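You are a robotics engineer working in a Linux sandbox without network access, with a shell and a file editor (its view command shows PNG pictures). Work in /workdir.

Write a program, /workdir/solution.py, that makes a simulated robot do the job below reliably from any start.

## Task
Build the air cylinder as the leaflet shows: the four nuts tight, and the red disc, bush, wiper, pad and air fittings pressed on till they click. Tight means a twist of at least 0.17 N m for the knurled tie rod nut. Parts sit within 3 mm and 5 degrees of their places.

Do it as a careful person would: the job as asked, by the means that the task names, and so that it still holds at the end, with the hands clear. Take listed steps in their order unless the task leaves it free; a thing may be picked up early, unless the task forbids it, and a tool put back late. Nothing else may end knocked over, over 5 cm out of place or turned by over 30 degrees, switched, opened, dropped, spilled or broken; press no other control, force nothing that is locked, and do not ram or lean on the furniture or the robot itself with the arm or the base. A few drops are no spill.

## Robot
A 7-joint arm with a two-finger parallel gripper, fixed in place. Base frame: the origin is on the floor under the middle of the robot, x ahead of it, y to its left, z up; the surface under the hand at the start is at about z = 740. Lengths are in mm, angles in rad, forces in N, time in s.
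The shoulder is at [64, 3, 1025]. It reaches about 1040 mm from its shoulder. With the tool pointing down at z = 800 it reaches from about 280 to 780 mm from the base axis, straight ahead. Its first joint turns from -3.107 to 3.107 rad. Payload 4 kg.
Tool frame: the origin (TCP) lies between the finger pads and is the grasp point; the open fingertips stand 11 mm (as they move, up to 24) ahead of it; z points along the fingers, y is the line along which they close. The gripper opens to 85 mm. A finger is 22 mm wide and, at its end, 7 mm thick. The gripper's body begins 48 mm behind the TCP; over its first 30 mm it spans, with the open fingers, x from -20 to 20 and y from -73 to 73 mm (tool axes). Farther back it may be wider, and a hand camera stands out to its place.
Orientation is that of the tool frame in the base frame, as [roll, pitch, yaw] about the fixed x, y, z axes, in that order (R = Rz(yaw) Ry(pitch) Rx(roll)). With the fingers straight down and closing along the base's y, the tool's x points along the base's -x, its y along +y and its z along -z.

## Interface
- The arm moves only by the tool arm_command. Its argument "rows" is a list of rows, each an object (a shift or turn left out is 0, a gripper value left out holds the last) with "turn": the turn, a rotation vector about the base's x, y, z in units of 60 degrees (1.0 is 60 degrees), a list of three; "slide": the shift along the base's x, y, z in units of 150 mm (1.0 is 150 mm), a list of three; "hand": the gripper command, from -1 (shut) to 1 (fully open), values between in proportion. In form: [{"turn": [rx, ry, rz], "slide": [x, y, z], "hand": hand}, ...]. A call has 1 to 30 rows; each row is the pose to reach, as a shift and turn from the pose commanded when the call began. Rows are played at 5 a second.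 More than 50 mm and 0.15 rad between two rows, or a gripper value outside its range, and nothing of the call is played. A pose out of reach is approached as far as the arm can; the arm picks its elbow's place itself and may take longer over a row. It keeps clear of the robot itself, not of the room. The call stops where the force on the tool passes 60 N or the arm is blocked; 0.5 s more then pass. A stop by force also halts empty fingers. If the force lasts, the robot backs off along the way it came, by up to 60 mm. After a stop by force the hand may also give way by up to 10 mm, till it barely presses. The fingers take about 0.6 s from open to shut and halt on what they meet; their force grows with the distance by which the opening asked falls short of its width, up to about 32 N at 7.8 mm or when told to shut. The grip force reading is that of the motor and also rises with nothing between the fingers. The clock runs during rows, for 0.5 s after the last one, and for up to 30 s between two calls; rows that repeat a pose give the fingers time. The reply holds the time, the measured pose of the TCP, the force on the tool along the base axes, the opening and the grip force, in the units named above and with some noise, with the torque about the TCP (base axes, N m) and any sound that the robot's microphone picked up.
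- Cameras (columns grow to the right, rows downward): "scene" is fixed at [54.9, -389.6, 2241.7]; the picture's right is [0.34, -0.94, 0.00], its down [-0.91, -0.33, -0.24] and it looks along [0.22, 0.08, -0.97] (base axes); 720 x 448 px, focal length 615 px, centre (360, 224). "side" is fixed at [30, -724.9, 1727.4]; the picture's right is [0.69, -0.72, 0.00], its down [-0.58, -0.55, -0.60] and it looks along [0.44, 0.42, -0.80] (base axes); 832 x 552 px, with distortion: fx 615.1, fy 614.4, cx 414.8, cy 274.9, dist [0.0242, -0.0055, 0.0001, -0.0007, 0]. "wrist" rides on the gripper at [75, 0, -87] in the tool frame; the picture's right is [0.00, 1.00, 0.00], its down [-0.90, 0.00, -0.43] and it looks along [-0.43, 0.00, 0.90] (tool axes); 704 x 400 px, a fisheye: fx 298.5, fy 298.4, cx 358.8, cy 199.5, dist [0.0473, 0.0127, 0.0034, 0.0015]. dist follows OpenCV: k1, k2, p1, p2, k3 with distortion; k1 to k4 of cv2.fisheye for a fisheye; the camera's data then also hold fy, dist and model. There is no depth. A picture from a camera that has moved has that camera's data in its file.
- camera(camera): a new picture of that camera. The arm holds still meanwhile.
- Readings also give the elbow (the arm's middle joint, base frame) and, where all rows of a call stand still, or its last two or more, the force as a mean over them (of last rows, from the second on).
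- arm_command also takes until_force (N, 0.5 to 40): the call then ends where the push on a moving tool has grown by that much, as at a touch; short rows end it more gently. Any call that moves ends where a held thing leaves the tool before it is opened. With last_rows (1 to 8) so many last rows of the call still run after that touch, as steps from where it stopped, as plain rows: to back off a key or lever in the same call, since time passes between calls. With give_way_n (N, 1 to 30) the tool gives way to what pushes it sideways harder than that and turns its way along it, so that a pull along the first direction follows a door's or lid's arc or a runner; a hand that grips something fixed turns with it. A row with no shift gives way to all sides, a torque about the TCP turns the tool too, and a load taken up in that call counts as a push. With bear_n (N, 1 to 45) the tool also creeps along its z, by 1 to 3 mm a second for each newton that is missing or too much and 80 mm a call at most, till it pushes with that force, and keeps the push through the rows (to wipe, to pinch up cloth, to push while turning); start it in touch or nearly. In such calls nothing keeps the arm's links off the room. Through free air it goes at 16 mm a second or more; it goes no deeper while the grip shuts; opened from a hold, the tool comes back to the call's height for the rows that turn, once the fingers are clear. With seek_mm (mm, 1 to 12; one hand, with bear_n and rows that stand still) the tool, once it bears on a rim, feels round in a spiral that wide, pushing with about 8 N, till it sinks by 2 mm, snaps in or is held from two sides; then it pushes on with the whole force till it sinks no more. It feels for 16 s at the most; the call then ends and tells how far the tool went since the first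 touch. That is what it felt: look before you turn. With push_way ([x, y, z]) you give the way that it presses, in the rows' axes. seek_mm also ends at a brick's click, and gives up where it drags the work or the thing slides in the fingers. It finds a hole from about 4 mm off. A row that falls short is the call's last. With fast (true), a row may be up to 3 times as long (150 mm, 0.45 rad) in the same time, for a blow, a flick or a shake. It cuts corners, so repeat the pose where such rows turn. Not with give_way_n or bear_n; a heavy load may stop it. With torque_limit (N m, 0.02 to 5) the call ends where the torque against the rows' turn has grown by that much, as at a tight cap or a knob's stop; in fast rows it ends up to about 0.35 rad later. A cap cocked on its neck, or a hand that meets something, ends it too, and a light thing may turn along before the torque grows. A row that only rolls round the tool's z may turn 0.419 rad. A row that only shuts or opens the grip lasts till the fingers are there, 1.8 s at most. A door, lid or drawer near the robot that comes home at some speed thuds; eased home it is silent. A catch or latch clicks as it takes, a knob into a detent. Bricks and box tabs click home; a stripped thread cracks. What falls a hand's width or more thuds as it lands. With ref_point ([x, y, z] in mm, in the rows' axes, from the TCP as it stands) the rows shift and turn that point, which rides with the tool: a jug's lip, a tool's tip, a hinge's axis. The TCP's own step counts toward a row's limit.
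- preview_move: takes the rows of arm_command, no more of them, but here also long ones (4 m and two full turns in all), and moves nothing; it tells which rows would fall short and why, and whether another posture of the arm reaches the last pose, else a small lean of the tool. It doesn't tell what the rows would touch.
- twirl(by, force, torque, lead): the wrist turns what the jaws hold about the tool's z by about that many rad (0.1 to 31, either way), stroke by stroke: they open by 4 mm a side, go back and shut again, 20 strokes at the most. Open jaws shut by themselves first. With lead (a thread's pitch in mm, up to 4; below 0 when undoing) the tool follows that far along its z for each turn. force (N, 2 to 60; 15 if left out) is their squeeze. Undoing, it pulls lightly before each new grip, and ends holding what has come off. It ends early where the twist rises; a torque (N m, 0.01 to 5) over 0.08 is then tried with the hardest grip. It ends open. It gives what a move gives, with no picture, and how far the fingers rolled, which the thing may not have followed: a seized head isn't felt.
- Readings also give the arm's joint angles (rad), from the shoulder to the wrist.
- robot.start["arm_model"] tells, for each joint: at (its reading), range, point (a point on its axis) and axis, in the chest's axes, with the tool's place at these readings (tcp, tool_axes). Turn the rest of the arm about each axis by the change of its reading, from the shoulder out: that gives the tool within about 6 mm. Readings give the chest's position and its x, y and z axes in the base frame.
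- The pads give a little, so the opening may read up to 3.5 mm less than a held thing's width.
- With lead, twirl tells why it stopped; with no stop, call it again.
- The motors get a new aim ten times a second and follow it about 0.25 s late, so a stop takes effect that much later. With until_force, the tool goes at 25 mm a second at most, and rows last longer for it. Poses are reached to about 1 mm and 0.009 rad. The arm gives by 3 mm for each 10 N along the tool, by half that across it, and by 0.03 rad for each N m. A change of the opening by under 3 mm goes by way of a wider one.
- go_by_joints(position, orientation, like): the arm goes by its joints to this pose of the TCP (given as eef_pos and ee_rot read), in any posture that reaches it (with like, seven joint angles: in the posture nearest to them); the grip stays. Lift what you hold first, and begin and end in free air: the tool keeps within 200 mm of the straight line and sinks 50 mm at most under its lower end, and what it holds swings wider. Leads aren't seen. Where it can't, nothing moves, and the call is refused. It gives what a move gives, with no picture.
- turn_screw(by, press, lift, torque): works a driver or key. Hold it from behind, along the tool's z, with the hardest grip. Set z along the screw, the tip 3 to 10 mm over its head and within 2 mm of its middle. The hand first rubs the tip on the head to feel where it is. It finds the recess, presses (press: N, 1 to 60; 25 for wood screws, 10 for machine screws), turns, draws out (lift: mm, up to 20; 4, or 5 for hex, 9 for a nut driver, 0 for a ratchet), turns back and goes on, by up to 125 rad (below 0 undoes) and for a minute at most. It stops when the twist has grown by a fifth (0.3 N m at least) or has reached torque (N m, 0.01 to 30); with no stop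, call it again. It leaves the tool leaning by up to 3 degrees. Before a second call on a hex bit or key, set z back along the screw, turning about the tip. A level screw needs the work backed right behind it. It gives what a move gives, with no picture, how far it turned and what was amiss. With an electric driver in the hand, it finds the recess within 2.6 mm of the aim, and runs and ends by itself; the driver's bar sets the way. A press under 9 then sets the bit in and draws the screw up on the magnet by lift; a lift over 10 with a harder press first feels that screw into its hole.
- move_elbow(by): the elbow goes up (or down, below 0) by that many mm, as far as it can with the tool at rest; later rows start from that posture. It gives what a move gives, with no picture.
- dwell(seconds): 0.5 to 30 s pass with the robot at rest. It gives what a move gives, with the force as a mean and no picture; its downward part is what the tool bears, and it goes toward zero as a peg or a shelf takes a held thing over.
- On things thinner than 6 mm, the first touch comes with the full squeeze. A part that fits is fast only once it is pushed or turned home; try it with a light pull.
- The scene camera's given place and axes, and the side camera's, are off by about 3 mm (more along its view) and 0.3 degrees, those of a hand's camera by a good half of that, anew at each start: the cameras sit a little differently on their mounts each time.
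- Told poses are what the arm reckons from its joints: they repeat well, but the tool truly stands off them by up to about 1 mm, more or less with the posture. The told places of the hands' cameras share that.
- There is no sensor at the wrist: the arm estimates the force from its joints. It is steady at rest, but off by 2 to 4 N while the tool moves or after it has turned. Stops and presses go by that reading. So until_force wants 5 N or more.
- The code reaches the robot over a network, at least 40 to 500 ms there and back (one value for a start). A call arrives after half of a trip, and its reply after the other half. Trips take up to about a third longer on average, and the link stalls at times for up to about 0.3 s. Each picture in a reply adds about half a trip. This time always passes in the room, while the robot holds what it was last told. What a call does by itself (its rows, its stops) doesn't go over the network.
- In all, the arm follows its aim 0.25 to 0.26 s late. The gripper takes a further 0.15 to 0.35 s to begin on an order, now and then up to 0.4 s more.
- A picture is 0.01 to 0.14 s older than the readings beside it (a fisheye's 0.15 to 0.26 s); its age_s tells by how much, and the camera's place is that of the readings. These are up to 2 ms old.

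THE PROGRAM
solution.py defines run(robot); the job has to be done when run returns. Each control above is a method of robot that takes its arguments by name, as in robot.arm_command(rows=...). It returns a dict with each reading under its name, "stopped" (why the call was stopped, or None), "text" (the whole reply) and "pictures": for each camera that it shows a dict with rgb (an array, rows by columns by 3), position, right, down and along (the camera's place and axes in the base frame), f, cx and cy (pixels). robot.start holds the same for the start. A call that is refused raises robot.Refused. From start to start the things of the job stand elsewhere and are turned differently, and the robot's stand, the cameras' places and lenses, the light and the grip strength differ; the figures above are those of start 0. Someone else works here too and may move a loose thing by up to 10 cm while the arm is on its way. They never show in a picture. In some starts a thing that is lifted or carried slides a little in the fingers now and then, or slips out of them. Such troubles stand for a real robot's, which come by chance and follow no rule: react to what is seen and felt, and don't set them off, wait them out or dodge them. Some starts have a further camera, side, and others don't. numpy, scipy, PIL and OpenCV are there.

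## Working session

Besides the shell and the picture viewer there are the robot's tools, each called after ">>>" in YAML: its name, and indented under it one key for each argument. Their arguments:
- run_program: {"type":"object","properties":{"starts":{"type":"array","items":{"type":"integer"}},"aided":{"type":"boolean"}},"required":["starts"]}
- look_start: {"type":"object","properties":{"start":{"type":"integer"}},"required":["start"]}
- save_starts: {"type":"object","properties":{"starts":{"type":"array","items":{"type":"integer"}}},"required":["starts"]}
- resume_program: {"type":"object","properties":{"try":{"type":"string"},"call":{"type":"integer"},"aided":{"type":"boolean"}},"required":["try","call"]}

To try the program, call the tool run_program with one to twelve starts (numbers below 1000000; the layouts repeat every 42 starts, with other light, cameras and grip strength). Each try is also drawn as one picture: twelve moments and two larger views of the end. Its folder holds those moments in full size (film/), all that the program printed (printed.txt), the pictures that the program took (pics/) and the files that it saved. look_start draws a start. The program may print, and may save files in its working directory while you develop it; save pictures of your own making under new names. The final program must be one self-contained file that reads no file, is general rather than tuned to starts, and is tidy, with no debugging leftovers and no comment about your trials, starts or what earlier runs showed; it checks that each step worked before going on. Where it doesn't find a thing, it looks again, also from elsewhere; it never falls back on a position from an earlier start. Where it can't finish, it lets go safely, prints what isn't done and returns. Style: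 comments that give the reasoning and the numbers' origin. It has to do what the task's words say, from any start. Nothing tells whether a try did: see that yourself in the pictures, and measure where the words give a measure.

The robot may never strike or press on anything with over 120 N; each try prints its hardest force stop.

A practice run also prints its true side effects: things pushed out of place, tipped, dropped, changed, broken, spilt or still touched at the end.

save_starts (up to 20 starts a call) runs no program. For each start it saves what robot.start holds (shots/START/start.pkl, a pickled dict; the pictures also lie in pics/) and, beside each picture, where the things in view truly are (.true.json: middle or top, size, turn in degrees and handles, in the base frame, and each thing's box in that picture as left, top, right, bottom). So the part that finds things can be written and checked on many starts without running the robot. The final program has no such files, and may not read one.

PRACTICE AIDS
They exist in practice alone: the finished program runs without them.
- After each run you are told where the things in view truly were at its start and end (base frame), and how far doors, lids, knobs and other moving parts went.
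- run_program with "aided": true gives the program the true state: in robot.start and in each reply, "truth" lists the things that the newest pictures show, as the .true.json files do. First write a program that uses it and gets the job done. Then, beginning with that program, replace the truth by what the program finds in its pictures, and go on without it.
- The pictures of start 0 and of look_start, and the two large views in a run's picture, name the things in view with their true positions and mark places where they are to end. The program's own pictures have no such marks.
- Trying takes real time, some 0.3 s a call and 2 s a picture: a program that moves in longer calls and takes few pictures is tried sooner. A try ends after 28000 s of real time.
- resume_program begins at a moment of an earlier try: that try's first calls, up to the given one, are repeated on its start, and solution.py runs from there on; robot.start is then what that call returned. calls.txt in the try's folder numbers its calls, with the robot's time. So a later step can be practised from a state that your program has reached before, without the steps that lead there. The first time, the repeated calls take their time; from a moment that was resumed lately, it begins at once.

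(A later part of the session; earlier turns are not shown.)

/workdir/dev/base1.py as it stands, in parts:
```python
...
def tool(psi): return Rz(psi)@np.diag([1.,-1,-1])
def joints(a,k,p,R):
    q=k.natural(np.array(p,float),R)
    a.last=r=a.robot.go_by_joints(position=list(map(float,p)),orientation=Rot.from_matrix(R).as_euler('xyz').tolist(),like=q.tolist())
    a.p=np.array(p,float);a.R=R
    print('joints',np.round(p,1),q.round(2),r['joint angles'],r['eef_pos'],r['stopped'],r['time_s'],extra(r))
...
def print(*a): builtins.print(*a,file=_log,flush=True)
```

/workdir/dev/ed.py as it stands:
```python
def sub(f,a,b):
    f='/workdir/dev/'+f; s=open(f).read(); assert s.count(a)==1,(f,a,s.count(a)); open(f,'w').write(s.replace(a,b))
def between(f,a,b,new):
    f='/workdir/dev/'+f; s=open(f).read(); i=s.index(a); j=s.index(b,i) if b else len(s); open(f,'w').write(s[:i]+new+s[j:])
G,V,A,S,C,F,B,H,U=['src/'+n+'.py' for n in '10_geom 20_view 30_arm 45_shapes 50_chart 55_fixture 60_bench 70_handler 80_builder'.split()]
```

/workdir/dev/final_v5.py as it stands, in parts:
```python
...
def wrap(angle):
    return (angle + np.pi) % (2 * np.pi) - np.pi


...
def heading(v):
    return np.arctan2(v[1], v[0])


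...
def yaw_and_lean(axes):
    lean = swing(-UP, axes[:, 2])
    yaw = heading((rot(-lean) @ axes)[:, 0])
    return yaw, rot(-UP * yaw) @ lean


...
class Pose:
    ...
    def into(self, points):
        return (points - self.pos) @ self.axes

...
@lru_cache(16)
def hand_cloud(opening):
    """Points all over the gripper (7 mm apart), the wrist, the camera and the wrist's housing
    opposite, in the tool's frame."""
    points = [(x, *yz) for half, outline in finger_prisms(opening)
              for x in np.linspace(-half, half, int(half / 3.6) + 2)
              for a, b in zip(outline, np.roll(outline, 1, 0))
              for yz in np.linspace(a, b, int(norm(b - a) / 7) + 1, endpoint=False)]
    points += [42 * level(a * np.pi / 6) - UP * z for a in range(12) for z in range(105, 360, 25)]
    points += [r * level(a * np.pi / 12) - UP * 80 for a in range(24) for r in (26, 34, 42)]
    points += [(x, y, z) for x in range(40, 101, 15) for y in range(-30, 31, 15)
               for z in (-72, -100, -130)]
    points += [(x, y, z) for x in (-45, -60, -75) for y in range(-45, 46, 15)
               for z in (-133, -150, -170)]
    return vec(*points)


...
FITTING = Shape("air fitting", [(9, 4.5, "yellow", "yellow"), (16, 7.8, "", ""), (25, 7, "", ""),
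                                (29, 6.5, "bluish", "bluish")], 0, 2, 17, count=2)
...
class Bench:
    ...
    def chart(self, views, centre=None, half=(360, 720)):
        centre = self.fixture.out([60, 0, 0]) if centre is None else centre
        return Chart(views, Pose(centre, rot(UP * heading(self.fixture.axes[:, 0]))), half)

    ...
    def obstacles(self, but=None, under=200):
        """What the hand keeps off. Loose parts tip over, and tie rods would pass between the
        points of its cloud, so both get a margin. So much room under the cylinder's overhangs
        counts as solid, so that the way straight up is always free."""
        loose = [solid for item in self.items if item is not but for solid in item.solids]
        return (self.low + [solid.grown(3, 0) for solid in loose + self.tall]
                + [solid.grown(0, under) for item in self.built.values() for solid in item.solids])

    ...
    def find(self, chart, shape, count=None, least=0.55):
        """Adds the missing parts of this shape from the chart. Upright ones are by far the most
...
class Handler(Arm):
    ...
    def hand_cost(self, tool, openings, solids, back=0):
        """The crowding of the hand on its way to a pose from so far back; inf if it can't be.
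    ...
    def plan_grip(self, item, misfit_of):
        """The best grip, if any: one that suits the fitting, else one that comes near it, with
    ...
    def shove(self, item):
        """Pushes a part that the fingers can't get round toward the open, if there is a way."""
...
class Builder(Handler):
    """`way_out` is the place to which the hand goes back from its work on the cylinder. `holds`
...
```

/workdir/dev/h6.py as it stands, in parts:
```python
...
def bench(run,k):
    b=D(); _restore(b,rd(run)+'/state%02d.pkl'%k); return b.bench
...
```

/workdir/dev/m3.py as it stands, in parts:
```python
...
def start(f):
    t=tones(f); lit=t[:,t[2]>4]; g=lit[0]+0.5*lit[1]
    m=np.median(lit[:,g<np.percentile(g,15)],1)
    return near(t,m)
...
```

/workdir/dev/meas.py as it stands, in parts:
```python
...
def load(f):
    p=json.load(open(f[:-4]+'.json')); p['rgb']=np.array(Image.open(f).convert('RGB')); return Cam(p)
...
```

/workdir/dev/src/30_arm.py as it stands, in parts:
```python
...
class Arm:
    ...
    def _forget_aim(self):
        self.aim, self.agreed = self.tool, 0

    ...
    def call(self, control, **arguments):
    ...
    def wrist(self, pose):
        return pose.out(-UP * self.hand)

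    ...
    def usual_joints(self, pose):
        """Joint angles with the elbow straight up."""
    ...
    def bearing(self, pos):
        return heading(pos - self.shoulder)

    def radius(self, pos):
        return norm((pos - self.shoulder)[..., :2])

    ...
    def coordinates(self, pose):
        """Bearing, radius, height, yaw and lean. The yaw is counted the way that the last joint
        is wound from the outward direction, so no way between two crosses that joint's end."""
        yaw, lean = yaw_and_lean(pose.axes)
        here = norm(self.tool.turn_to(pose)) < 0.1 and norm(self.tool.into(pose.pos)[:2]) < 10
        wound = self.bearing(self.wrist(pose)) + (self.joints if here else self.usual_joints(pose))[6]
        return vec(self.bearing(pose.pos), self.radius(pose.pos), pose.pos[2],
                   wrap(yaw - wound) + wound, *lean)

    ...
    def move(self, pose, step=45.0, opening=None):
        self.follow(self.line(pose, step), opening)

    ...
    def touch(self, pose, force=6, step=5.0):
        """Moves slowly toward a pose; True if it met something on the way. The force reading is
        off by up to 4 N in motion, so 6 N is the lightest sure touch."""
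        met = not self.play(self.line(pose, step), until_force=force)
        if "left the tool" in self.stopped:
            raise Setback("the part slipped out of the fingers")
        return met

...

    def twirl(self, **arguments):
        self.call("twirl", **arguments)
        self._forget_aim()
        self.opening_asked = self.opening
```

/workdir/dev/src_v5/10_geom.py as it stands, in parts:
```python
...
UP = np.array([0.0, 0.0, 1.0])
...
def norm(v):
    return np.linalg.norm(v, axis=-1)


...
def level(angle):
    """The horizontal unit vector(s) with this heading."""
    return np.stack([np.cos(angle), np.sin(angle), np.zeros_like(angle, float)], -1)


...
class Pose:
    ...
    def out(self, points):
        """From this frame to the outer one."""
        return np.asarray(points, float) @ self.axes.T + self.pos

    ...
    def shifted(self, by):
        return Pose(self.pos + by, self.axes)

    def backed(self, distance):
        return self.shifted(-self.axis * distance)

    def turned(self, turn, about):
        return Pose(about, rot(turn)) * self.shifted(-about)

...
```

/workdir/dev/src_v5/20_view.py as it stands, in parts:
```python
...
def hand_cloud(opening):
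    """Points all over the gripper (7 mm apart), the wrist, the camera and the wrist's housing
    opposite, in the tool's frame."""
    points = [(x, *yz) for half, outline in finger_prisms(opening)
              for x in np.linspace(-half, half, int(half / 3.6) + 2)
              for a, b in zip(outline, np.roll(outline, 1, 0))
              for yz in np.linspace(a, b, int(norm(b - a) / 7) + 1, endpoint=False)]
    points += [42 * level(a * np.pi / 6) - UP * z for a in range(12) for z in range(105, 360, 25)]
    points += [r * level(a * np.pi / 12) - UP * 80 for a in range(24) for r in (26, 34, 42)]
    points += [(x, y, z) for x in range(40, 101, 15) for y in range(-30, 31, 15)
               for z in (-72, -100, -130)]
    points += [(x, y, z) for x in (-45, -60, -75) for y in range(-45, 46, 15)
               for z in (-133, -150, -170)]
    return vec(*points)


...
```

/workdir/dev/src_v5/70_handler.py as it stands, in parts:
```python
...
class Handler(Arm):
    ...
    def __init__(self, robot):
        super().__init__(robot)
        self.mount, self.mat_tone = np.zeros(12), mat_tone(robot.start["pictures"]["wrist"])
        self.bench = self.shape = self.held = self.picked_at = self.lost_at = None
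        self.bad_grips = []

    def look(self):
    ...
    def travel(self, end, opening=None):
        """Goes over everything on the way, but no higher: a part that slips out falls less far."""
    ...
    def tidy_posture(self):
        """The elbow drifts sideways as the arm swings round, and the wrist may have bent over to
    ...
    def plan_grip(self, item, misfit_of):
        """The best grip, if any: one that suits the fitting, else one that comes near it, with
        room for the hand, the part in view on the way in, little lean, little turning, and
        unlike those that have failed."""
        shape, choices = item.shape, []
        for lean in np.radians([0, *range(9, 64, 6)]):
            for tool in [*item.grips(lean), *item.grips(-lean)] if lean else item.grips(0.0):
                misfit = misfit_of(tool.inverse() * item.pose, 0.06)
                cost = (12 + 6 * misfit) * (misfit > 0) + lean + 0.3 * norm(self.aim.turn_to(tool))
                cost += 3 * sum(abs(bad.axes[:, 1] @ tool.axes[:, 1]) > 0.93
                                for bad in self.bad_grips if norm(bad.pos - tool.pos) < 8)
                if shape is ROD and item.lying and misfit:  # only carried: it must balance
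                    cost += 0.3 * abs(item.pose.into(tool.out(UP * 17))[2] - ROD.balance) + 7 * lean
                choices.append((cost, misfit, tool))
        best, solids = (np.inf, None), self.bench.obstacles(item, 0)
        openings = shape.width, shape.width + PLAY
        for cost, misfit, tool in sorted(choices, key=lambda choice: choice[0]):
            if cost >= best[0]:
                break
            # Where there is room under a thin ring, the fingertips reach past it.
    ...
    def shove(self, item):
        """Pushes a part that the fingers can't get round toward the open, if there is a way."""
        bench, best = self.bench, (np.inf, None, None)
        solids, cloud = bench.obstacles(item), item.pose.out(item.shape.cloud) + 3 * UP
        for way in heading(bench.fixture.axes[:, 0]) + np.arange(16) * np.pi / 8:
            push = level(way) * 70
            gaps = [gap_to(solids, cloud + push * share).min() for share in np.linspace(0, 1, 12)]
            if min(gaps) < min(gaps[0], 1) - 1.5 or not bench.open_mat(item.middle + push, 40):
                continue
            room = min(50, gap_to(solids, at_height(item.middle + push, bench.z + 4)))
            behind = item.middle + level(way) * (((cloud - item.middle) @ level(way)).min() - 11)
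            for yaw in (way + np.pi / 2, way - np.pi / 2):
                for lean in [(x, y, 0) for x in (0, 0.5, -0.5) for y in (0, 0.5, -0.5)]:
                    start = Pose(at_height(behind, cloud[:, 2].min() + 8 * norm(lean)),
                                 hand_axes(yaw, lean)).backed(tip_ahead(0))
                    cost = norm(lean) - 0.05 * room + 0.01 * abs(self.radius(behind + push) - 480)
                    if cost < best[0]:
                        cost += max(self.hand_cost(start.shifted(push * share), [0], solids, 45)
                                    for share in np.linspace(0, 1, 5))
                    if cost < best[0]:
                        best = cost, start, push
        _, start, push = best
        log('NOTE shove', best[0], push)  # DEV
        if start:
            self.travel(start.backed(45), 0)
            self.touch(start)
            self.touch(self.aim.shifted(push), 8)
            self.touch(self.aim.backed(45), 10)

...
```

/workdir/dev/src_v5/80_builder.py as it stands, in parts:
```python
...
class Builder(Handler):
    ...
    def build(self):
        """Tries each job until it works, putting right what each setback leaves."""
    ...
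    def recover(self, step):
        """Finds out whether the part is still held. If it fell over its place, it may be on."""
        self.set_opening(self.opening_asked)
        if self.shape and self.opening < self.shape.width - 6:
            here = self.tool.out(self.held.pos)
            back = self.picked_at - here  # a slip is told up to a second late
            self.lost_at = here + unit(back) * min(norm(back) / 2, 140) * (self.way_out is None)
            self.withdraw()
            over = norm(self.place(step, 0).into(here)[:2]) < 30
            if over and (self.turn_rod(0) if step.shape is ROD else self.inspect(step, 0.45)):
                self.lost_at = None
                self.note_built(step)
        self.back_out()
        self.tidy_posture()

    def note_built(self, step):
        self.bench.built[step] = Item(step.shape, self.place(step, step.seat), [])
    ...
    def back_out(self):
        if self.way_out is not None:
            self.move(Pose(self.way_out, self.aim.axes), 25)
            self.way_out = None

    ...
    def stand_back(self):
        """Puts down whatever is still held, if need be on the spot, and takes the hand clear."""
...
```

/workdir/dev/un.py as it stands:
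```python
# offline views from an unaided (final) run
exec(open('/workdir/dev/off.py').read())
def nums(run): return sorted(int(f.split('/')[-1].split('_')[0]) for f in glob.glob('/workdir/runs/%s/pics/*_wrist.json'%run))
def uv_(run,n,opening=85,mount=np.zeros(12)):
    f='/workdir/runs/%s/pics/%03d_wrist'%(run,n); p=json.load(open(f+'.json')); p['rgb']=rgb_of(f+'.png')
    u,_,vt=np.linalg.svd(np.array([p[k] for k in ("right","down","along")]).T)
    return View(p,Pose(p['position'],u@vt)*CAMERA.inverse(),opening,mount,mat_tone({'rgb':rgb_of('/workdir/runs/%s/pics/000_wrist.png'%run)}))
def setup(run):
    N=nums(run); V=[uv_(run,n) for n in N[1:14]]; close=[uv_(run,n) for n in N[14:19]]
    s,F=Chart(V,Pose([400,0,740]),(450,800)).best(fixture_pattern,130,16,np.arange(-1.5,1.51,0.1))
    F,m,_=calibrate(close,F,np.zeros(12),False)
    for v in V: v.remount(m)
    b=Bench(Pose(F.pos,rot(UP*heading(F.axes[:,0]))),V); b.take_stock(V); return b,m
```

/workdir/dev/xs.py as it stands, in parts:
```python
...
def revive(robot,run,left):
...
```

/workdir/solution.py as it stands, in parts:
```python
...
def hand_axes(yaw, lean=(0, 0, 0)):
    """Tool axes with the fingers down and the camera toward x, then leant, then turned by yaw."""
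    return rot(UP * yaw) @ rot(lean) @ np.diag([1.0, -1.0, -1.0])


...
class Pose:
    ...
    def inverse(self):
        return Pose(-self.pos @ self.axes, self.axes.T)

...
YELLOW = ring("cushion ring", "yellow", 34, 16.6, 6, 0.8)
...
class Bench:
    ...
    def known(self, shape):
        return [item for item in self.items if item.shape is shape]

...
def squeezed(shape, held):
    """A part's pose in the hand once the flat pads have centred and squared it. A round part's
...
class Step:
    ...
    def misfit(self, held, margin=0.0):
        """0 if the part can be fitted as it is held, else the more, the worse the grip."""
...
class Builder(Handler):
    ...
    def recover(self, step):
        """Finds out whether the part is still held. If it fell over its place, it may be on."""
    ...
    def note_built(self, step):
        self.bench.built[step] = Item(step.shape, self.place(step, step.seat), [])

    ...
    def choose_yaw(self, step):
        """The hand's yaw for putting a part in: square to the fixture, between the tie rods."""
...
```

>>> resume_program:
  try: "062_start132"
  call: 676

```text
start 132: the program ran to its end; ended at 1733 s after 32 calls; force stops 0; side effects: none; picture: runs/064_start132/film.png
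truly, at the start (base frame, mm): barrel seal middle [405.0, 548.0, 746.0], turned -49.0 degrees; piston rod middle [482.0, 512.0, 808.0], turned -128.0 degrees; piston seal middle [290.0, 628.0, 750.0], turned -50.0 degrees; sensor ring middle [367.0, 712.0, 743.0], turned -19.0 degrees; cushion ring middle [203.0, 457.0, 743.0], turned -16.0 degrees; cylinder barrel middle [649.0, 291.0, 772.0], turned 9.0 degrees; cylinder head middle [815.0, 295.0, 758.0], turned 69.0 degrees; retaining disc middle [311.0, 502.0, 752.0], turned -45.0 degrees; knurled tie rod nut middle [455.0, 261.0, 751.0], turned -130.0 degrees; knurled tie rod nut middle [314.0, 320.0, 751.0], turned -92.0 degrees; knurled tie rod nut middle [374.0, 294.0, 751.0], turned -37.0 degrees; knurled tie rod nut middle [585.0, 100.0, 751.0], turned 167.0 degrees; rod bush middle [587.0, 485.0, 752.0], turned 37.0 degrees; rod wiper ring middle [221.0, 542.0, 744.0], turned -45.0 degrees; pressure pad middle [373.0, 197.0, 752.0], turned -149.0 degrees; air fitting middle [598.0, 402.0, 755.0], turned -178.0 degrees
truly, at the end (base frame, mm): barrel seal middle [467.0, 396.0, 774.0], turned -73.0 degrees; piston rod middle [467.0, 396.0, 835.0], turned -172.0 degrees; piston seal middle [467.0, 396.0, 792.0], turned -59.0 degrees; sensor ring middle [467.0, 396.0, 799.0], turned -21.0 degrees; cushion ring middle [467.0, 396.0, 813.0], turned -59.0 degrees; cylinder barrel middle [466.0, 396.0, 808.0], turned -147.0 degrees; cylinder head middle [477.0, 386.0, 852.0], turned -46.0 degrees; retaining disc middle [467.0, 396.0, 806.0], turned -59.0 degrees; knurled tie rod nut middle [424.0, 396.0, 869.0], turned 132.0 degrees; knurled tie rod nut middle [467.0, 354.0, 869.0], turned -106.0 degrees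; knurled tie rod nut middle [467.0, 438.0, 869.0], turned -82.0 degrees; knurled tie rod nut middle [509.0, 396.0, 869.0], turned 124.0 degrees; rod bush middle [467.0, 396.0, 866.0], turned 24.0 degrees; rod wiper ring middle [467.0, 396.0, 882.0], turned -138.0 degrees; pressure pad middle [467.0, 396.0, 903.0], turned -148.0 degrees; air fitting middle [507.0, 355.0, 863.0], turned -177.0 degrees
same True [  -3.7 -116.5   53.6] F [-2.8  0.3 -1.2] T [ 0.19  0.38 -0.11]
2 True [  -2.9 -117.8   41.3] F [ 0.7 -0.3  1.3] T [-0.05  0.19 -0.  ]
4 True [  -2.8 -119.4   34.4] F [ 2.2  2.3 -1.8] T [ 0.4  -0.59 -0.02]
-3 True [  -3.1 -112.6   54.1] F [ 1.6 -1.6  2.4] T [-0.16 -0.09 -0.08]
-6 True [  -2.9 -108.5   54.2] F [-2.5 -0.8 -2.7] T [-0.29  0.15  0.18]
-10 True [  -3.7 -105.6   54.2] F [0.1 2.3 0. ] T [-0.04  0.23 -0.17]
```

```bash
cd /workdir/dev; python - <<'EOF'
from ed import *
sub(G,'''    """Points all over the gripper (7 mm apart), the wrist, the camera and the wrist's housing
    opposite, in the tool's frame."""''','''    """Points all over the gripper (7 mm apart), the wrist, the gripper's collar (measured by
    touch), the camera and the wrist's housing opposite, in the tool's frame."""''')
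sub(G,'''    points += [r * level(a * np.pi / 12) - UP * 80 for a in range(24) for r in (26, 34, 42)]
''','''    points += [r * level(a * np.pi / 18) - UP * z for a in range(36)
               for r, z in ((26, 80), (34, 80), (42, 80), (48, 83), (54, 83), (54, 108))]
''')
sub(A,'''        wound = self.bearing(self.wrist(pose)) + (self.joints if here else self.usual_joints(pose))[6]
''','''        joints = self.joints if here else self.usual_joints(pose)
        wound = self.bearing(self.wrist(pose)) + joints[6]
''')
sub(A,'''    def twirl(self, **arguments):''','''    def unwind(self):
        """With the last joint at its end, the arm drops its elbow to roll on, and soon can hardly
        move. So the hand rolls back a quarter turn, and the elbow is raised again."""
        if abs(self.joints[6]) > self.limits[6, 1] - 0.03:
            roll = -np.sign(self.joints[6]) * np.pi / 2
            self.touch(self.aim.turned(self.aim.axis * roll, self.aim.pos), 10)
            self.call("move_elbow", by=300)
            self._forget_aim()

    def twirl(self, **arguments):''')
sub(H,'''                cost += 3 * sum(abs(bad.axes[:, 1] @ tool.axes[:, 1]) > 0.93
                                for bad in self.bad_grips if norm(bad.pos - tool.pos) < 8)
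''','''                cost += 3 * sum(abs(bad.axes[:, 1] @ tool.axes[:, 1]) > 0.93
                                for bad in self.bad_grips if norm(bad.pos - tool.pos) < 8) ** 2
''')
sub(H,"        self.bad_grips = []\n","        self.bad_grips, self.shoves = [], []\n")
sub(H,'''        """Pushes a part that the fingers can't get round toward the open, if there is a way."""''',
'''        """Pushes a part that the fingers can't get round toward the open, if there is a way. One
        that was taken before from the same spot has not moved the part, and comes last."""''')
sub(H,'''abs(self.radius(behind + push) - 480)
''','''abs(self.radius(behind + push) - 480)
                    cost += 8 * sum(norm(start.pos - tried.pos) < 6 for tried in self.shoves)
''')
sub(H,'''            self.travel(start.backed(45), 0)
            self.touch(start)
            self.touch(self.aim.shifted(push), 8)
''','''            self.shoves.append(start)
            self.travel(start.backed(45), 0)
            self.touch(start)
            if norm(self.tool.pos - start.pos) < 10:  # else the hand sits on something
                self.touch(self.aim.shifted(push), 8)
''')
sub(U,'''        self.back_out()
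        self.tidy_posture()
''','''        self.back_out()
        self.unwind()
        self.tidy_posture()
''')
EOF
cat > x18.py <<'EOF'
def run(robot):
    b=revive(robot,'062_start132',1); b.bench.items=[]; b.lost_at=b.bench.fixture.out([0,-116,8])
    b.move(b.aim.backed(20))
    try: b.build()
    except Exception as e: print('STOP',repr(e))
    b.stand_back()
EOF
./mk xs.py x18.py; cat fin
```

```text
#!/usr/bin/env python
# builds the final single file (default ../solution.py)
import glob,sys,py_compile
s=''.join(open(f).read() for f in sorted(glob.glob('/workdir/dev/src/*.py')))
s='\n'.join(l for l in s.split('\n') if not l.endswith('# DEV')).rstrip()+'\n'
f=sys.argv[1] if sys.argv[1:] else '/workdir/solution.py'
open(f,'w').write(s); py_compile.compile(f,doraise=True)
for i,l in enumerate(s.split('\n'),1):
    if len(l)>100 or ' log(' in l or l!=l.rstrip(): print(i,l)
print(s.count('\n'),'lines',len(s),'bytes')
Traceback (most recent call last):
  File "<stdin>", line 2, in <module>
  File "/workdir/dev/ed.py", line 2, in sub
    f='/workdir/dev/'+f; s=open(f).read(); assert s.count(a)==1,(f,a,s.count(a)); open(f,'w').write(s.replace(a,b))
                                                  ^^^^^^^^^^^^^
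AssertionError: ('/workdir/dev/src/10_geom.py', '    """Points all over the gripper (7 mm apart), the wrist, the camera and the wrist\'s housing\n    opposite, in the tool\'s frame."""', 0)
```

>>> resume_program:
  try: "062_start132"
  call: 676

```text
start 132: the program ran to its end; ended at 2379 s after 212 calls; force stops 0; side effects: none; picture: runs/065_start132/film.png
truly, at the start (base frame, mm): barrel seal middle [405.0, 548.0, 746.0], turned -49.0 degrees; piston rod middle [482.0, 512.0, 808.0], turned -128.0 degrees; piston seal middle [290.0, 628.0, 750.0], turned -50.0 degrees; sensor ring middle [367.0, 712.0, 743.0], turned -19.0 degrees; cushion ring middle [203.0, 457.0, 743.0], turned -16.0 degrees; cylinder barrel middle [649.0, 291.0, 772.0], turned 9.0 degrees; cylinder head middle [815.0, 295.0, 758.0], turned 69.0 degrees; retaining disc middle [311.0, 502.0, 752.0], turned -45.0 degrees; knurled tie rod nut middle [455.0, 261.0, 751.0], turned -130.0 degrees; knurled tie rod nut middle [314.0, 320.0, 751.0], turned -92.0 degrees; knurled tie rod nut middle [374.0, 294.0, 751.0], turned -37.0 degrees; knurled tie rod nut middle [585.0, 100.0, 751.0], turned 167.0 degrees; rod bush middle [587.0, 485.0, 752.0], turned 37.0 degrees; rod wiper ring middle [221.0, 542.0, 744.0], turned -45.0 degrees; pressure pad middle [373.0, 197.0, 752.0], turned -149.0 degrees; air fitting middle [598.0, 402.0, 755.0], turned -178.0 degrees
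truly, at the end (base frame, mm): barrel seal middle [467.0, 396.0, 774.0], turned -73.0 degrees; cylinder barrel middle [466.0, 396.0, 808.0], turned -147.0 degrees; cylinder head middle [477.0, 386.0, 852.0], turned -46.0 degrees; knurled tie rod nut middle [424.0, 396.0, 869.0], turned 132.0 degrees; knurled tie rod nut middle [467.0, 354.0, 869.0], turned -106.0 degrees; knurled tie rod nut middle [467.0, 438.0, 869.0], turned -82.0 degrees; knurled tie rod nut middle [509.0, 396.0, 869.0], turned 124.0 degrees; rod bush middle [467.0, 396.0, 866.0], turned 24.0 degrees; rod wiper ring middle [467.0, 396.0, 882.0], turned -138.0 degrees; pressure pad middle [467.0, 396.0, 903.0], turned -148.0 degrees; air fitting middle [507.0, 355.0, 863.0], turned -177.0 degrees; air fitting middle [549.0, 308.0, 747.0], turned -45.0 degrees
Trying again to fit the air fitting: the air fitting could not be got between the fingers.
Trying again to fit the air fitting: the air fitting could not be got between the fingers.
Trying again to fit the air fitting: the air fitting could not be got between the fingers.
Trying again to fit the air fitting: the air fitting could not be got between the fingers.
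Trying again to fit the air fitting: the air fitting could not be got between the fingers.
Trying again to fit the air fitting: the air fitting could not be got between the fingers.
Trying again to fit the air fitting: the air fitting could not be got between the fingers.
Trying again to fit the air fitting: the air fitting could not be got between the fingers.
Trying again to fit the air fitting: the air fitting could not be got between the fingers.
STOP Setback('the air fitting could not be got between the fingers')
```

```bash
cd /workdir; grep -v pic runs/065_start132/log.txt | grep -v find | cut -c1-170 | tail -n 70
```

```text
  #141 9 until=6 [528.2, 299.5, 790.6] y-1.18 l0.00 0.00 F [1.1, -0.9, -0.2] o 0.0 30.6 el 141 q5-7 -0.8 1.1 -1.2 t 2150.1 stopped in row 7: the force on the tool changed
  #142 15 until=8 [592.3, 326.0, 790.7] y-1.18 l0.00 -0.00 F [-1.7, 0.1, 2.3] o 0.0 30.8 el 119 q5-7 -0.8 1.2 -1.3 t 2154.0  
  #143 9 until=10 [591.7, 325.8, 836.0] y-1.18 l0.00 -0.00 F [1.3, -0.6, 0.3] o 0.0 30.8 el 114 q5-7 -0.7 1.3 -1.3 t 2156.5  
SETBACK the air fitting could not be got between the fingers
  #144 2  [591.6, 326.0, 835.8] y-1.18 l0.00 -0.00 F [1.2, 0.0, 0.4] o 0.0 30.5 el 114 q5-7 -0.7 1.3 -1.3 t 2157.6  
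  #145 15  [434.8, 229.2, 1030.4] y0.55 l0.00 -0.01 F [-0.5, 1.1, -0.8] o 0.0 30.9 el 57 q5-7 -0.2 1.3 0.2 t 2161.7  
  #146 go_by_joints  [434.9, 228.7, 1030.9] y0.55 l-0.00 -0.01 F [1.4, -1.6, -0.4] o 0.0 30.5 el -4 q5-7 -0.0 1.3 0.0 t 2164.1  
  #147 16  [560.2, 172.6, 948.6] y1.97 l0.00 -0.44 F [1.1, 1.9, -1.5] o 85.2 0.0 el -57 q5-7 -0.2 1.3 1.9 t 2168.2  
  #149 7  [623.8, 320.9, 949.5] y2.13 l0.00 -0.45 F [0.5, 0.2, -1.8] o 85.2 0.0 el -41 q5-7 -0.1 1.6 1.7 t 2170.8  
  #151 6  [471.2, 331.7, 949.5] y2.31 l-0.01 -0.44 F [1.1, -0.1, -1.6] o 85.2 0.0 el -67 q5-7 -0.2 1.3 1.8 t 2173.2  
  #153 7  [578.8, 266.6, 826.8] y2.10 l0.00 -0.44 F [1.4, 0.7, -1.3] o 26.7 0.2 el -63 q5-7 -0.2 1.1 1.9 t 2184.5  
  recheck air fitting 1 [548.87 307.93 748.37] moved [-0.35 -0.71 -0.01] tilt 90.0 s 0.71 False
  #155 7  [601.1, 255.0, 836.8] y2.36 l0.00 -0.79 F [2.7, 0.5, -2.4] o 26.7 0.0 el -51 q5-7 -0.2 1.7 2.1 t 2191.3  
  recheck air fitting 2 [549.34 307.96 748.36] moved [ 0.66  0.11 -0.01] tilt 90.0 s 0.64 False
  #157 30  [546.9, 310.9, 820.5] y-0.78 l-0.00 0.00 F [1.4, 0.8, -0.2] o 26.7 0.1 el 106 q5-7 -0.6 1.1 -0.9 t 2201.6  
  #158 2  [546.4, 310.9, 794.8] y-0.77 l-0.00 0.00 F [2.0, -0.5, -0.7] o 26.7 0.0 el 110 q5-7 -0.6 1.1 -0.9 t 2202.7  
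  recheck air fitting 3 [549.25 308.28 748.37] moved [-0.08  0.32  0.01] tilt 90.0 s 0.59 False
  #160 6 until=6 [546.1, 311.0, 794.7] y-0.77 l0.00 0.01 F [-0.2, 0.2, 0.0] o 26.7 0.1 el 110 q5-7 -0.6 1.1 -0.9 t 2206.1 stopped in row 3: the force on the tool changed 
  #161 2  [545.9, 311.0, 794.8] y-0.77 l0.00 0.00 F [-1.0, 0.5, 1.3] o 26.7 0.1 el 110 q5-7 -0.6 1.1 -0.9 t 2207.2  
  #162 2  [546.0, 311.1, 795.3] y-0.77 l-0.01 -0.01 F [-1.2, 0.4, 1.9] o 26.7 0.1 el 111 q5-7 -0.6 1.1 -0.9 t 2208.3  
NOTE shove -0.007674891486797231 [64.69 26.75  0.  ]
  #163 7  [528.4, 300.0, 811.9] y-1.18 l0.00 -0.00 F [0.5, 0.7, 0.3] o 0.0 31.3 el 126 q5-7 -0.7 1.1 -1.3 t 2217.7  
  #164 9 until=6 [528.5, 299.2, 789.8] y-1.18 l0.00 0.00 F [-0.2, -1.4, 0.3] o 0.0 31.3 el 126 q5-7 -0.7 1.0 -1.2 t 2219.8 stopped in row 7: the force on the tool changed
  #165 15 until=8 [592.9, 325.9, 789.8] y-1.18 l0.00 0.00 F [-2.6, 0.8, -1.2] o 0.0 31.9 el 107 q5-7 -0.7 1.2 -1.3 t 2223.5  
  #166 10 until=10 [592.9, 326.1, 835.7] y-1.18 l0.01 0.00 F [1.2, 0.3, 0.0] o 0.0 31.5 el 103 q5-7 -0.7 1.3 -1.4 t 2226.2  
SETBACK the air fitting could not be got between the fingers
  #167 2  [592.8, 326.1, 835.4] y-1.18 l0.00 0.00 F [1.4, 0.3, 0.6] o 0.0 31.7 el 103 q5-7 -0.7 1.3 -1.4 t 2227.3  
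  #168 29  [559.7, 172.4, 949.5] y1.96 l-0.00 -0.45 F [0.9, 0.8, -0.3] o 85.2 0.0 el -30 q5-7 -0.3 1.3 1.9 t 2234.7  
  #170 7  [625.1, 320.0, 949.0] y2.13 l0.00 -0.44 F [2.0, 0.8, 0.6] o 85.2 0.0 el -25 q5-7 -0.3 1.6 1.8 t 2237.2  
  #172 6  [471.6, 332.1, 949.2] y2.31 l-0.00 -0.44 F [0.6, 0.8, -1.3] o 85.2 0.1 el -41 q5-7 -0.3 1.3 1.9 t 2239.7  
  #174 7  [579.9, 267.1, 827.2] y2.10 l0.00 -0.45 F [1.6, 0.5, 1.2] o 26.7 0.1 el -34 q5-7 -0.3 1.1 2.0 t 2251.0  
  recheck air fitting 1 [548.67 307.88 748.37] moved [-0.58 -1.1  -0.01] tilt 90.0 s 0.63 False
  #176 7  [599.4, 254.3, 837.4] y2.33 l0.00 -0.78 F [1.2, -0.4, 0.8] o 26.7 0.1 el -37 q5-7 -0.4 1.7 2.2 t 2257.6  
  recheck air fitting 2 [548.91 307.97 748.36] moved [ 0.24  0.09 -0.01] tilt 90.0 s 0.55 False
  #178 14 until=10 [565.6, 290.8, 787.3] y2.32 l0.00 -0.78 F [0.7, -0.3, -0.9] o 26.7 0.0 el -50 q5-7 -0.4 1.5 2.2 t 2262.4  
  recheck air fitting 3 [548.59 308.21 748.37] moved [-0.32  0.24  0.01] tilt 90.0 s 0.47 False
  #180 6 until=6 [565.0, 291.5, 786.6] y2.34 l0.00 -0.78 F [-0.5, 1.1, 1.3] o 26.7 0.5 el -50 q5-7 -0.4 1.5 2.2 t 2265.0 stopped in row 3: the force on the tool changed b
  #181 2  [565.3, 291.3, 786.7] y2.34 l0.00 -0.78 F [-0.4, 1.2, 0.7] o 26.7 0.0 el -49 q5-7 -0.4 1.5 2.2 t 2266.1  
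  #182 2  [566.2, 289.3, 787.1] y2.33 l-0.01 -0.79 F [0.1, 1.2, 0.4] o 26.7 0.1 el -51 q5-7 -0.4 1.5 2.2 t 2267.2  
NOTE shove 0.08477857605357553 [64.69 26.75  0.  ]
  #183 30  [533.1, 298.1, 823.1] y-0.63 l0.00 -0.08 F [-1.9, -0.8, 1.5] o 0.0 31.2 el 138 q5-7 -0.7 1.0 -0.7 t 2283.6  
  #184 6  [527.8, 299.0, 812.6] y-1.18 l-0.00 0.00 F [-0.7, -0.8, 1.2] o 0.0 31.3 el 149 q5-7 -0.8 1.1 -1.2 t 2285.4  
  #185 9 until=6 [527.5, 299.3, 790.3] y-1.18 l-0.00 0.01 F [-0.4, 2.2, 0.3] o 0.0 31.3 el 151 q5-7 -0.8 1.1 -1.1 t 2287.4 stopped in row 6: the force on the tool changed
  #186 15 until=8 [591.7, 326.2, 790.1] y-1.18 l-0.00 0.00 F [-0.3, -3.9, 0.7] o 0.0 31.1 el 126 q5-7 -0.8 1.2 -1.3 t 2291.1  
  #187 9 until=10 [592.6, 325.7, 835.9] y-1.18 l-0.00 0.00 F [-0.1, 1.1, 1.6] o 0.0 31.6 el 125 q5-7 -0.8 1.3 -1.3 t 2293.6  
SETBACK the air fitting could not be got between the fingers
  #188 2  [592.3, 325.7, 835.2] y-1.18 l-0.00 0.00 F [-0.7, 1.2, 1.0] o 0.0 31.4 el 125 q5-7 -0.8 1.3 -1.3 t 2294.7  
  #189 15  [434.9, 230.2, 1030.5] y0.55 l0.00 -0.00 F [0.2, 1.2, -1.0] o 0.0 31.4 el 66 q5-7 -0.2 1.3 0.2 t 2298.9  
  #190 go_by_joints  [435.2, 230.0, 1030.8] y0.55 l0.00 -0.01 F [0.3, 1.6, 0.0] o 0.0 31.1 el -5 q5-7 -0.0 1.3 0.0 t 2301.5  
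  #191 16  [559.0, 172.6, 949.1] y1.96 l-0.00 -0.45 F [-0.3, 0.4, -1.6] o 85.2 0.1 el -57 q5-7 -0.2 1.3 1.9 t 2305.6  
  #193 7  [624.1, 320.5, 949.0] y2.14 l-0.00 -0.44 F [0.5, 0.6, -1.9] o 85.2 0.1 el -41 q5-7 -0.1 1.6 1.7 t 2308.4  
  #195 6  [470.8, 331.6, 949.0] y2.31 l0.01 -0.44 F [0.4, 0.8, -0.6] o 85.2 0.1 el -68 q5-7 -0.2 1.3 1.8 t 2310.9  
  #197 7  [579.8, 266.1, 827.2] y2.10 l-0.00 -0.45 F [1.8, 0.3, -1.6] o 26.4 0.0 el -64 q5-7 -0.2 1.1 1.9 t 2320.4  
  recheck air fitting 1 [549.53 308.36 748.37] moved [ 0.06 -0.37 -0.  ] tilt 90.0 s 0.73 False
  #199 27  [546.6, 312.0, 864.7] y-0.77 l-0.00 -0.00 F [-0.7, -0.4, 0.1] o 26.4 0.0 el 101 q5-7 -0.5 1.2 -1.0 t 2332.4  
  recheck air fitting 2 [548.83 308.31 748.37] moved [-0.62 -0.01  0.  ] tilt 90.0 s 0.63 False
  #201 30  [567.1, 291.1, 814.0] y2.37 l-0.00 -0.79 F [0.8, 2.4, -1.5] o 26.4 0.1 el -69 q5-7 -0.2 1.5 2.1 t 2342.7  
  #202 2  [566.9, 290.8, 787.6] y2.37 l-0.00 -0.79 F [1.2, 1.2, -2.3] o 26.4 0.2 el -69 q5-7 -0.2 1.5 2.1 t 2343.8  
  recheck air fitting 3 [548.83 308.19 748.37] moved [-0.01 -0.12 -0.  ] tilt 90.0 s 0.57 False
  #204 6 until=6 [565.7, 292.3, 786.6] y2.37 l0.00 -0.79 F [-1.7, 0.0, 0.5] o 26.4 0.5 el -69 q5-7 -0.2 1.5 2.1 t 2346.5 stopped in row 3: the force on the tool changed b
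  #205 2  [566.0, 292.1, 786.6] y2.37 l-0.00 -0.79 F [-1.5, 0.3, -0.1] o 26.4 0.0 el -70 q5-7 -0.2 1.5 2.1 t 2347.6  
  #206 2  [567.1, 290.2, 786.4] y2.37 l-0.00 -0.79 F [-0.5, 1.2, -0.3] o 26.4 0.1 el -69 q5-7 -0.2 1.5 2.1 t 2348.7  
NOTE shove 0.02760275372644494 [64.69 26.75  0.  ]
  #207 30  [533.1, 298.9, 823.3] y-0.64 l-0.01 -0.08 F [-1.5, 0.6, 1.7] o 0.0 27.7 el 113 q5-7 -0.5 1.0 -0.8 t 2364.9  
  #208 6  [527.8, 299.7, 813.5] y-1.18 l-0.00 0.01 F [-0.7, 1.4, 0.3] o 0.0 27.3 el 130 q5-7 -0.7 1.1 -1.2 t 2366.9  
  #209 10 until=6 [527.9, 299.7, 790.5] y-1.18 l-0.00 0.01 F [-1.3, -2.4, 1.5] o 0.0 27.3 el 130 q5-7 -0.7 1.0 -1.2 t 2369.0 stopped in row 7: the force on the tool chang
  #210 15 until=8 [592.4, 326.0, 789.5] y-1.18 l-0.00 0.01 F [-1.0, 0.2, -0.7] o 0.0 28.0 el 110 q5-7 -0.7 1.2 -1.3 t 2372.6  
  #211 10 until=10 [593.0, 326.3, 836.0] y-1.18 l-0.00 0.01 F [0.8, -0.5, -0.5] o 0.0 27.6 el 105 q5-7 -0.7 1.3 -1.3 t 2375.3  
SETBACK the air fitting could not be got between the fingers
  #212 15  [400.3, 208.7, 1079.7] y0.55 l0.00 -0.01 F [1.0, -0.6, 2.2] o 85.2 0.0 el 34 q5-7 -0.1 1.4 0.1 t 2379.4  
```

```bash
cd /workdir/dev; ls src; grep -l "def hand_cloud" src/*.py; python - <<'EOF'
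from ed import *
import glob
G=[f for f in glob.glob('src/*.py') if 'def hand_cloud' in open(f).read()][0]
sub(G,'''    """Points all over the gripper (7 mm apart), the wrist, the camera and the wrist's housing
    opposite, in the tool's frame."""''','''    """Points all over the gripper (7 mm apart), the wrist, the gripper's collar (measured by
    touch), the camera and the wrist's housing opposite, in the tool's frame."""''')
sub(G,'''    points += [r * level(a * np.pi / 12) - UP * 80 for a in range(24) for r in (26, 34, 42)]
''','''    points += [r * level(a * np.pi / 12) - UP * z for a in range(24)
               for r, z in ((26, 80), (34, 80), (42, 80), (48, 83), (54, 83), (54, 108))]
''')
sub(A,'''        wound = self.bearing(self.wrist(pose)) + (self.joints if here else self.usual_joints(pose))[6]
''','''        joints = self.joints if here else self.usual_joints(pose)
        wound = self.bearing(self.wrist(pose)) + joints[6]
''')
sub(A,'''    def twirl(self, **arguments):''','''    def unwind(self):
        """With the last joint at its end, the arm drops its elbow to roll on, and soon can hardly
        move. So the hand rolls back a quarter turn, and the elbow is raised again."""
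        if abs(self.joints[6]) > self.limits[6, 1] - 0.03:
            roll = -np.sign(self.joints[6]) * np.pi / 2
            self.touch(self.aim.turned(self.aim.axis * roll, self.aim.pos), 10)
            self.call("move_elbow", by=300)
            self._forget_aim()

    def twirl(self, **arguments):''')
sub(H,'''                cost += 3 * sum(abs(bad.axes[:, 1] @ tool.axes[:, 1]) > 0.93
                                for bad in self.bad_grips if norm(bad.pos - tool.pos) < 8)
''','''                cost += 3 * sum(abs(bad.axes[:, 1] @ tool.axes[:, 1]) > 0.93
                                for bad in self.bad_grips if norm(bad.pos - tool.pos) < 8) ** 2
''')
sub(H,"        self.bad_grips = []\n","        self.bad_grips, self.shoves = [], []\n")
sub(H,'''        """Pushes a part that the fingers can't get round toward the open, if there is a way."""''',
'''        """Pushes a part that the fingers can't get round toward the open, if there is a way. One
        that was taken before from the same spot has not moved the part, and comes last."""''')
sub(H,'''abs(self.radius(behind + push) - 480)
''','''abs(self.radius(behind + push) - 480)
                    cost += 8 * sum(norm(start.pos - tried.pos) < 6 for tried in self.shoves)
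''')
sub(H,'''            self.travel(start.backed(45), 0)
            self.touch(start)
            self.touch(self.aim.shifted(push), 8)
''','''            self.shoves.append(start)
            self.travel(start.backed(45), 0)
            self.touch(start)
            if norm(self.tool.pos - start.pos) < 10:  # else the hand sits on something
                self.touch(self.aim.shifted(push), 8)
''')
sub(U,'''        self.back_out()
        self.tidy_posture()
''','''        self.back_out()
        self.unwind()
        self.tidy_posture()
''')
print('edits ok')
EOF
./fin /tmp/v6.py; diff final_v5.py /tmp/v6.py | grep -c '^[<>]'
cat > n10.py <<'EOF'
exec(open('un.py').read()); exec(open('xs.py').read())
log=lambda *a:None
class R:
    start=pickle.load(open(sorted(glob.glob('/workdir/shots/*/start.pkl'))[0],'rb'))
Builder.look=lambda s:type('V',(),{'offset':np.zeros(6)})
b=revive(R,'062_start132',1); b.bench.items=[]; F=b.bench.fixture
v=uv_('062_start132',748,26,b.mount)
it=b.bench.find(b.bench.chart([v],F.out([0,-116,0]),(110,110)),FITTING,1)[0]
st=b.jobs[0][1]
def d(p): 
    y,l=yaw_and_lean(p.axes); return F.into(p.pos).round(1),round(float(wrap(y-heading(F.axes[:,0]))),2),l.round(2)
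b.travel=lambda p,o=None:print('   travel',*d(p))
def touch(p,*a): print('   touch',*d(p)); b.aim=b.tool=p
b.touch=touch
for k in range(3):
    t=time.time(); g=b.plan_grip(it,st.misfit); print('grip',g and d(g),g and b.hand_cost(g,(14,26),b.bench.obstacles(it,0),60),time.time()-t)
    if g: b.bad_grips.append(g)
    t=time.time(); b.shove(it); print(time.time()-t)
EOF
python n10.py
```

```text
10_geom.py
20_view.py
30_arm.py
45_shapes.py
50_chart.py
55_fixture.py
60_bench.py
70_handler.py
80_builder.py
src/20_view.py
edits ok
2323 lines 118469 bytes
39
grip (array([  -3.2, -114.3,   28.3]), -1.54, array([-0.  ,  0.26,  0.  ])) 0.0 1.5961732864379883
   travel [ -44.8 -125.1   67.6] -2.36 [0.  0.5 0. ]
   touch [ -29.5 -109.9   28.1] -2.36 [0.  0.5 0. ]
   touch [  20.  -159.4   28.1] -2.36 [0.  0.5 0. ]
   touch [   4.7 -174.6   67.6] -2.36 [0.  0.5 0. ]
6.91003155708313
grip (array([  -3.2, -114.3,   28.3]), -1.54, array([-0.  ,  0.26,  0.  ])) 0.0 1.4112002849578857
   travel [ -21.4 -146.6   61.1] 0.79 [ 0.5 -0.5  0. ]
   touch [ -21.4 -117.3   26.9] 0.79 [ 0.5 -0.5  0. ]
   touch [  28.1 -166.8   26.9] 0.79 [ 0.5 -0.5  0. ]
   touch [  28.1 -196.1   61.1] 0.79 [ 0.5 -0.5  0. ]
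6.876266002655029
grip (array([  -2.9, -122.7,   27.8]), 1.6, array([-0.  , -0.68,  0.  ])) 1.7141830445972852 0.9995980262756348
   travel [ -43.9 -108.    67.6] -2.75 [-0.   0.5  0. ]
   touch [-23.9 -99.7  28.1] -2.75 [-0.   0.5  0. ]
   touch [   2.9 -164.4   28.1] -2.75 [-0.   0.5  0. ]
   touch [ -17.1 -172.6   67.6] -2.75 [-0.   0.5  0. ]
6.484117269515991
```

```bash
cd /workdir/dev; nproc; cat > n11.py <<'EOF'
exec(open('un.py').read()); exec(open('xs.py').read())
log=lambda *a:None
cv2.setNumThreads(1)
class R:
    start=pickle.load(open(sorted(glob.glob('/workdir/shots/*/start.pkl'))[0],'rb'))
Builder.look=lambda s:type('V',(),{'offset':np.zeros(6)})
run=sys.argv[1]
b=revive(R,run,25); F=b.bench.fixture; out=[]
for act,st in b.jobs:
    if act.__name__!='fit': continue
    b.aim=b.tool=Pose(F.out(UP*200),hand_axes(heading(F.axes[:,0]))); b.joints=b.usual_joints(b.aim)
    if not b.bench.known(st.shape): out.append('unknown '+st.shape.name); continue
    it=min(b.bench.known(st.shape),key=lambda i:norm(i.middle-b.tool.pos))
    g=b.plan_grip(it,st.misfit); b.bench.items.remove(it)
    if g is None: out.append('NONE '+st.shape.name)
    else:
        b.held=squeezed(st.shape,g.inverse()*it.pose)
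        if st.misfit(b.held): out.append('regrip %s(%d)'%(st.shape.name,norm(F.into(it.middle)[:2])))
        else:
            b.put_down=lambda:None
            try: b.choose_yaw(st)
            except Setback as e: out.append('YAW '+st.shape.name)
    b.note_built(st)
print(run,out)
EOF
(ls ../runs | grep -E '^06[12]_' | OMP_NUM_THREADS=1 OPENBLAS_NUM_THREADS=1 nice xargs -P 3 -n 1 python n11.py > /tmp/n11.txt 2>&1 &) 
cat > x19.py <<'EOF'
def run(robot):
    b=revive(robot,'062_start129',20); b.jobs=b.jobs[:1]
    try:
        if robot.start['time_s']>300:
            b.bench.items=[i for i in b.bench.items if i.shape is not YELLOW]
            b.recover(b.jobs[0][1])
        else: b.build()
    except Exception as e: print('STOP',repr(e))
EOF
./mk xs.py x19.py && grep -c "def unwind" ../solution.py
```

```text
2
1
```

>>> resume_program:
  try: "062_start129"
  call: 160

```text
start 129: the program ran to its end; ended at 358 s after 7 calls; force stops 0; side effects: none; picture: runs/066_start129/film.png
truly, at the start (base frame, mm): barrel seal middle [577.0, -49.0, 742.0], turned -92.0 degrees; piston rod middle [295.0, -81.0, 808.0], turned 48.0 degrees; piston seal middle [503.0, 145.0, 751.0], turned -62.0 degrees; sensor ring middle [612.0, 215.0, 743.0], turned -70.0 degrees; cushion ring middle [411.0, 129.0, 750.0], turned -82.0 degrees; cylinder barrel middle [524.0, -341.0, 772.0], turned -91.0 degrees; cylinder head middle [595.0, -465.0, 758.0], turned 103.0 degrees; retaining disc middle [422.0, 39.0, 752.0], turned -93.0 degrees; knurled tie rod nut middle [312.0, 87.0, 751.0], turned -2.0 degrees; knurled tie rod nut middle [432.0, -34.0, 751.0], turned -49.0 degrees; knurled tie rod nut middle [276.0, -376.0, 751.0], turned 75.0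 degrees; knurled tie rod nut middle [271.0, -453.0, 751.0], turned 62.0 degrees; rod bush middle [358.0, -238.0, 752.0], turned -129.0 degrees; rod wiper ring middle [435.0, 195.0, 752.0], turned -99.0 degrees; pressure pad middle [353.0, 218.0, 752.0], turned 115.0 degrees; air fitting middle [347.0, -328.0, 755.0], turned 91.0 degrees
truly, at the end (base frame, mm): barrel seal middle [460.0, -149.0, 774.0], turned -92.0 degrees; piston rod middle [460.0, -150.0, 835.0], turned 49.0 degrees; piston seal middle [460.0, -150.0, 792.0], turned -43.0 degrees; sensor ring middle [460.0, -150.0, 799.0], turned -76.0 degrees; cushion ring middle [400.0, 309.0, 743.0], turned -35.0 degrees; cylinder barrel middle [524.0, -341.0, 772.0], turned -91.0 degrees; cylinder head middle [595.0, -465.0, 758.0], turned 103.0 degrees; retaining disc middle [460.0, -150.0, 806.0], turned -91.0 degrees; knurled tie rod nut middle [312.0, 87.0, 751.0], turned -2.0 degrees; knurled tie rod nut middle [432.0, -34.0, 751.0], turned -49.0 degrees; knurled tie rod nut middle [276.0, -376.0, 751.0], turned 75.0 degrees; knurled tie rod nut middle [271.0, -453.0, 751.0], turned 62.0 degrees; rod bush middle [358.0, -238.0, 752.0], turned -129.0 degrees; rod wiper ring middle [435.0, 195.0, 752.0], turned -99.0 degrees; pressure pad middle [353.0, 218.0, 752.0], turned 115.0 degrees; air fitting middle [347.0, -328.0, 755.0], turned 91.0 degrees
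```

```bash
cd /workdir; grep -v pic runs/066_start129/log.txt | grep -v find | cut -c1-190 | tail -n 20; cat /tmp/n11.txt
```

```text
calib [ 459.79 -150.    740.37] [ 0.5  -0.25 -0.62] [-0.85  1.08  2.81] [ 0.61 -0.57 -0.14] 18 18 0.17044452697389895
  #2 2  [396.9, 314.1, 820.3] y-1.36 l0.01 -0.34 F [-0.6, 0.2, -2.0] o 43.7 0.0 el -250 q5-7 1.5 2.0 3.1 t 344.4  
  #3 12 until=10 [395.2, 313.7, 820.3] y-1.35 l0.01 -0.34 F [0.2, -0.4, 0.0] o 43.7 0.1 el -251 q5-7 1.5 2.0 3.1 t 345.1  ['out of reach, approached as far as the arm can: row 1 (row 1: join
  #4 move_elbow by=300 [395.3, 313.7, 820.3] y-1.35 l0.01 -0.34 F [0.3, -0.5, 0.0] o 43.7 0.1 el -251 q5-7 1.5 2.0 3.1 t 346.0  ['out of reach, approached as far as the arm can: row 1']
  #5 30  [383.8, 302.3, 1005.4] y1.37 l0.00 -0.05 F [-0.9, 4.2, 0.7] o 43.7 0.0 el -160 q5-7 0.6 1.3 0.1 t 353.0  
  #6 6  [382.2, 300.7, 1030.1] y0.75 l0.00 -0.00 F [-0.9, 4.3, 2.6] o 43.7 0.1 el -123 q5-7 0.4 1.4 -0.4 t 354.8  
  #7 go_by_joints  [381.9, 300.4, 1030.1] y0.75 l0.00 0.00 F [-1.2, 3.3, 2.2] o 43.7 0.0 el -7 q5-7 0.0 1.3 -0.0 t 358.1  
061_start117 ['regrip cylinder head(354)']
061_start114 ['regrip cylinder head(385)']
061_start116 ['regrip cylinder barrel(425)', 'regrip cylinder head(374)']
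```

```bash
cd /workdir/dev; python - <<'EOF'
from ed import *
sub(A,"roll = -np.sign(self.joints[6]) * np.pi / 2","roll = np.sign(self.joints[6]) * np.pi / 2  # the joint counts against the tool's z")
print('ok')
EOF
./mk xs.py x19.py
```

```text
ok
```

>>> resume_program:
  try: "062_start129"
  call: 160

```text
start 129: the program ran to its end; ended at 350 s after 4 calls; force stops 0; side effects: none; picture: runs/067_start129/film.png
truly, at the start (base frame, mm): barrel seal middle [577.0, -49.0, 742.0], turned -92.0 degrees; piston rod middle [295.0, -81.0, 808.0], turned 48.0 degrees; piston seal middle [503.0, 145.0, 751.0], turned -62.0 degrees; sensor ring middle [612.0, 215.0, 743.0], turned -70.0 degrees; cushion ring middle [411.0, 129.0, 750.0], turned -82.0 degrees; cylinder barrel middle [524.0, -341.0, 772.0], turned -91.0 degrees; cylinder head middle [595.0, -465.0, 758.0], turned 103.0 degrees; retaining disc middle [422.0, 39.0, 752.0], turned -93.0 degrees; knurled tie rod nut middle [312.0, 87.0, 751.0], turned -2.0 degrees; knurled tie rod nut middle [432.0, -34.0, 751.0], turned -49.0 degrees; knurled tie rod nut middle [276.0, -376.0, 751.0], turned 75.0 degrees; knurled tie rod nut middle [271.0, -453.0, 751.0], turned 62.0 degrees; rod bush middle [358.0, -238.0, 752.0], turned -129.0 degrees; rod wiper ring middle [435.0, 195.0, 752.0], turned -99.0 degrees; pressure pad middle [353.0, 218.0, 752.0], turned 115.0 degrees; air fitting middle [347.0, -328.0, 755.0], turned 91.0 degrees
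truly, at the end (base frame, mm): barrel seal middle [460.0, -149.0, 774.0], turned -92.0 degrees; piston rod middle [460.0, -150.0, 835.0], turned 49.0 degrees; piston seal middle [460.0, -150.0, 792.0], turned -43.0 degrees; sensor ring middle [460.0, -150.0, 799.0], turned -76.0 degrees; cushion ring middle [400.0, 309.0, 743.0], turned -35.0 degrees; cylinder barrel middle [524.0, -341.0, 772.0], turned -91.0 degrees; cylinder head middle [595.0, -465.0, 758.0], turned 103.0 degrees; retaining disc middle [460.0, -150.0, 806.0], turned -91.0 degrees; knurled tie rod nut middle [312.0, 87.0, 751.0], turned -2.0 degrees; knurled tie rod nut middle [432.0, -34.0, 751.0], turned -49.0 degrees; knurled tie rod nut middle [276.0, -376.0, 751.0], turned 75.0 degrees; knurled tie rod nut middle [271.0, -453.0, 751.0], turned 62.0 degrees; rod bush middle [358.0, -238.0, 752.0], turned -129.0 degrees; rod wiper ring middle [435.0, 195.0, 752.0], turned -99.0 degrees; pressure pad middle [353.0, 218.0, 752.0], turned 115.0 degrees; air fitting middle [347.0, -328.0, 755.0], turned 91.0 degrees
```

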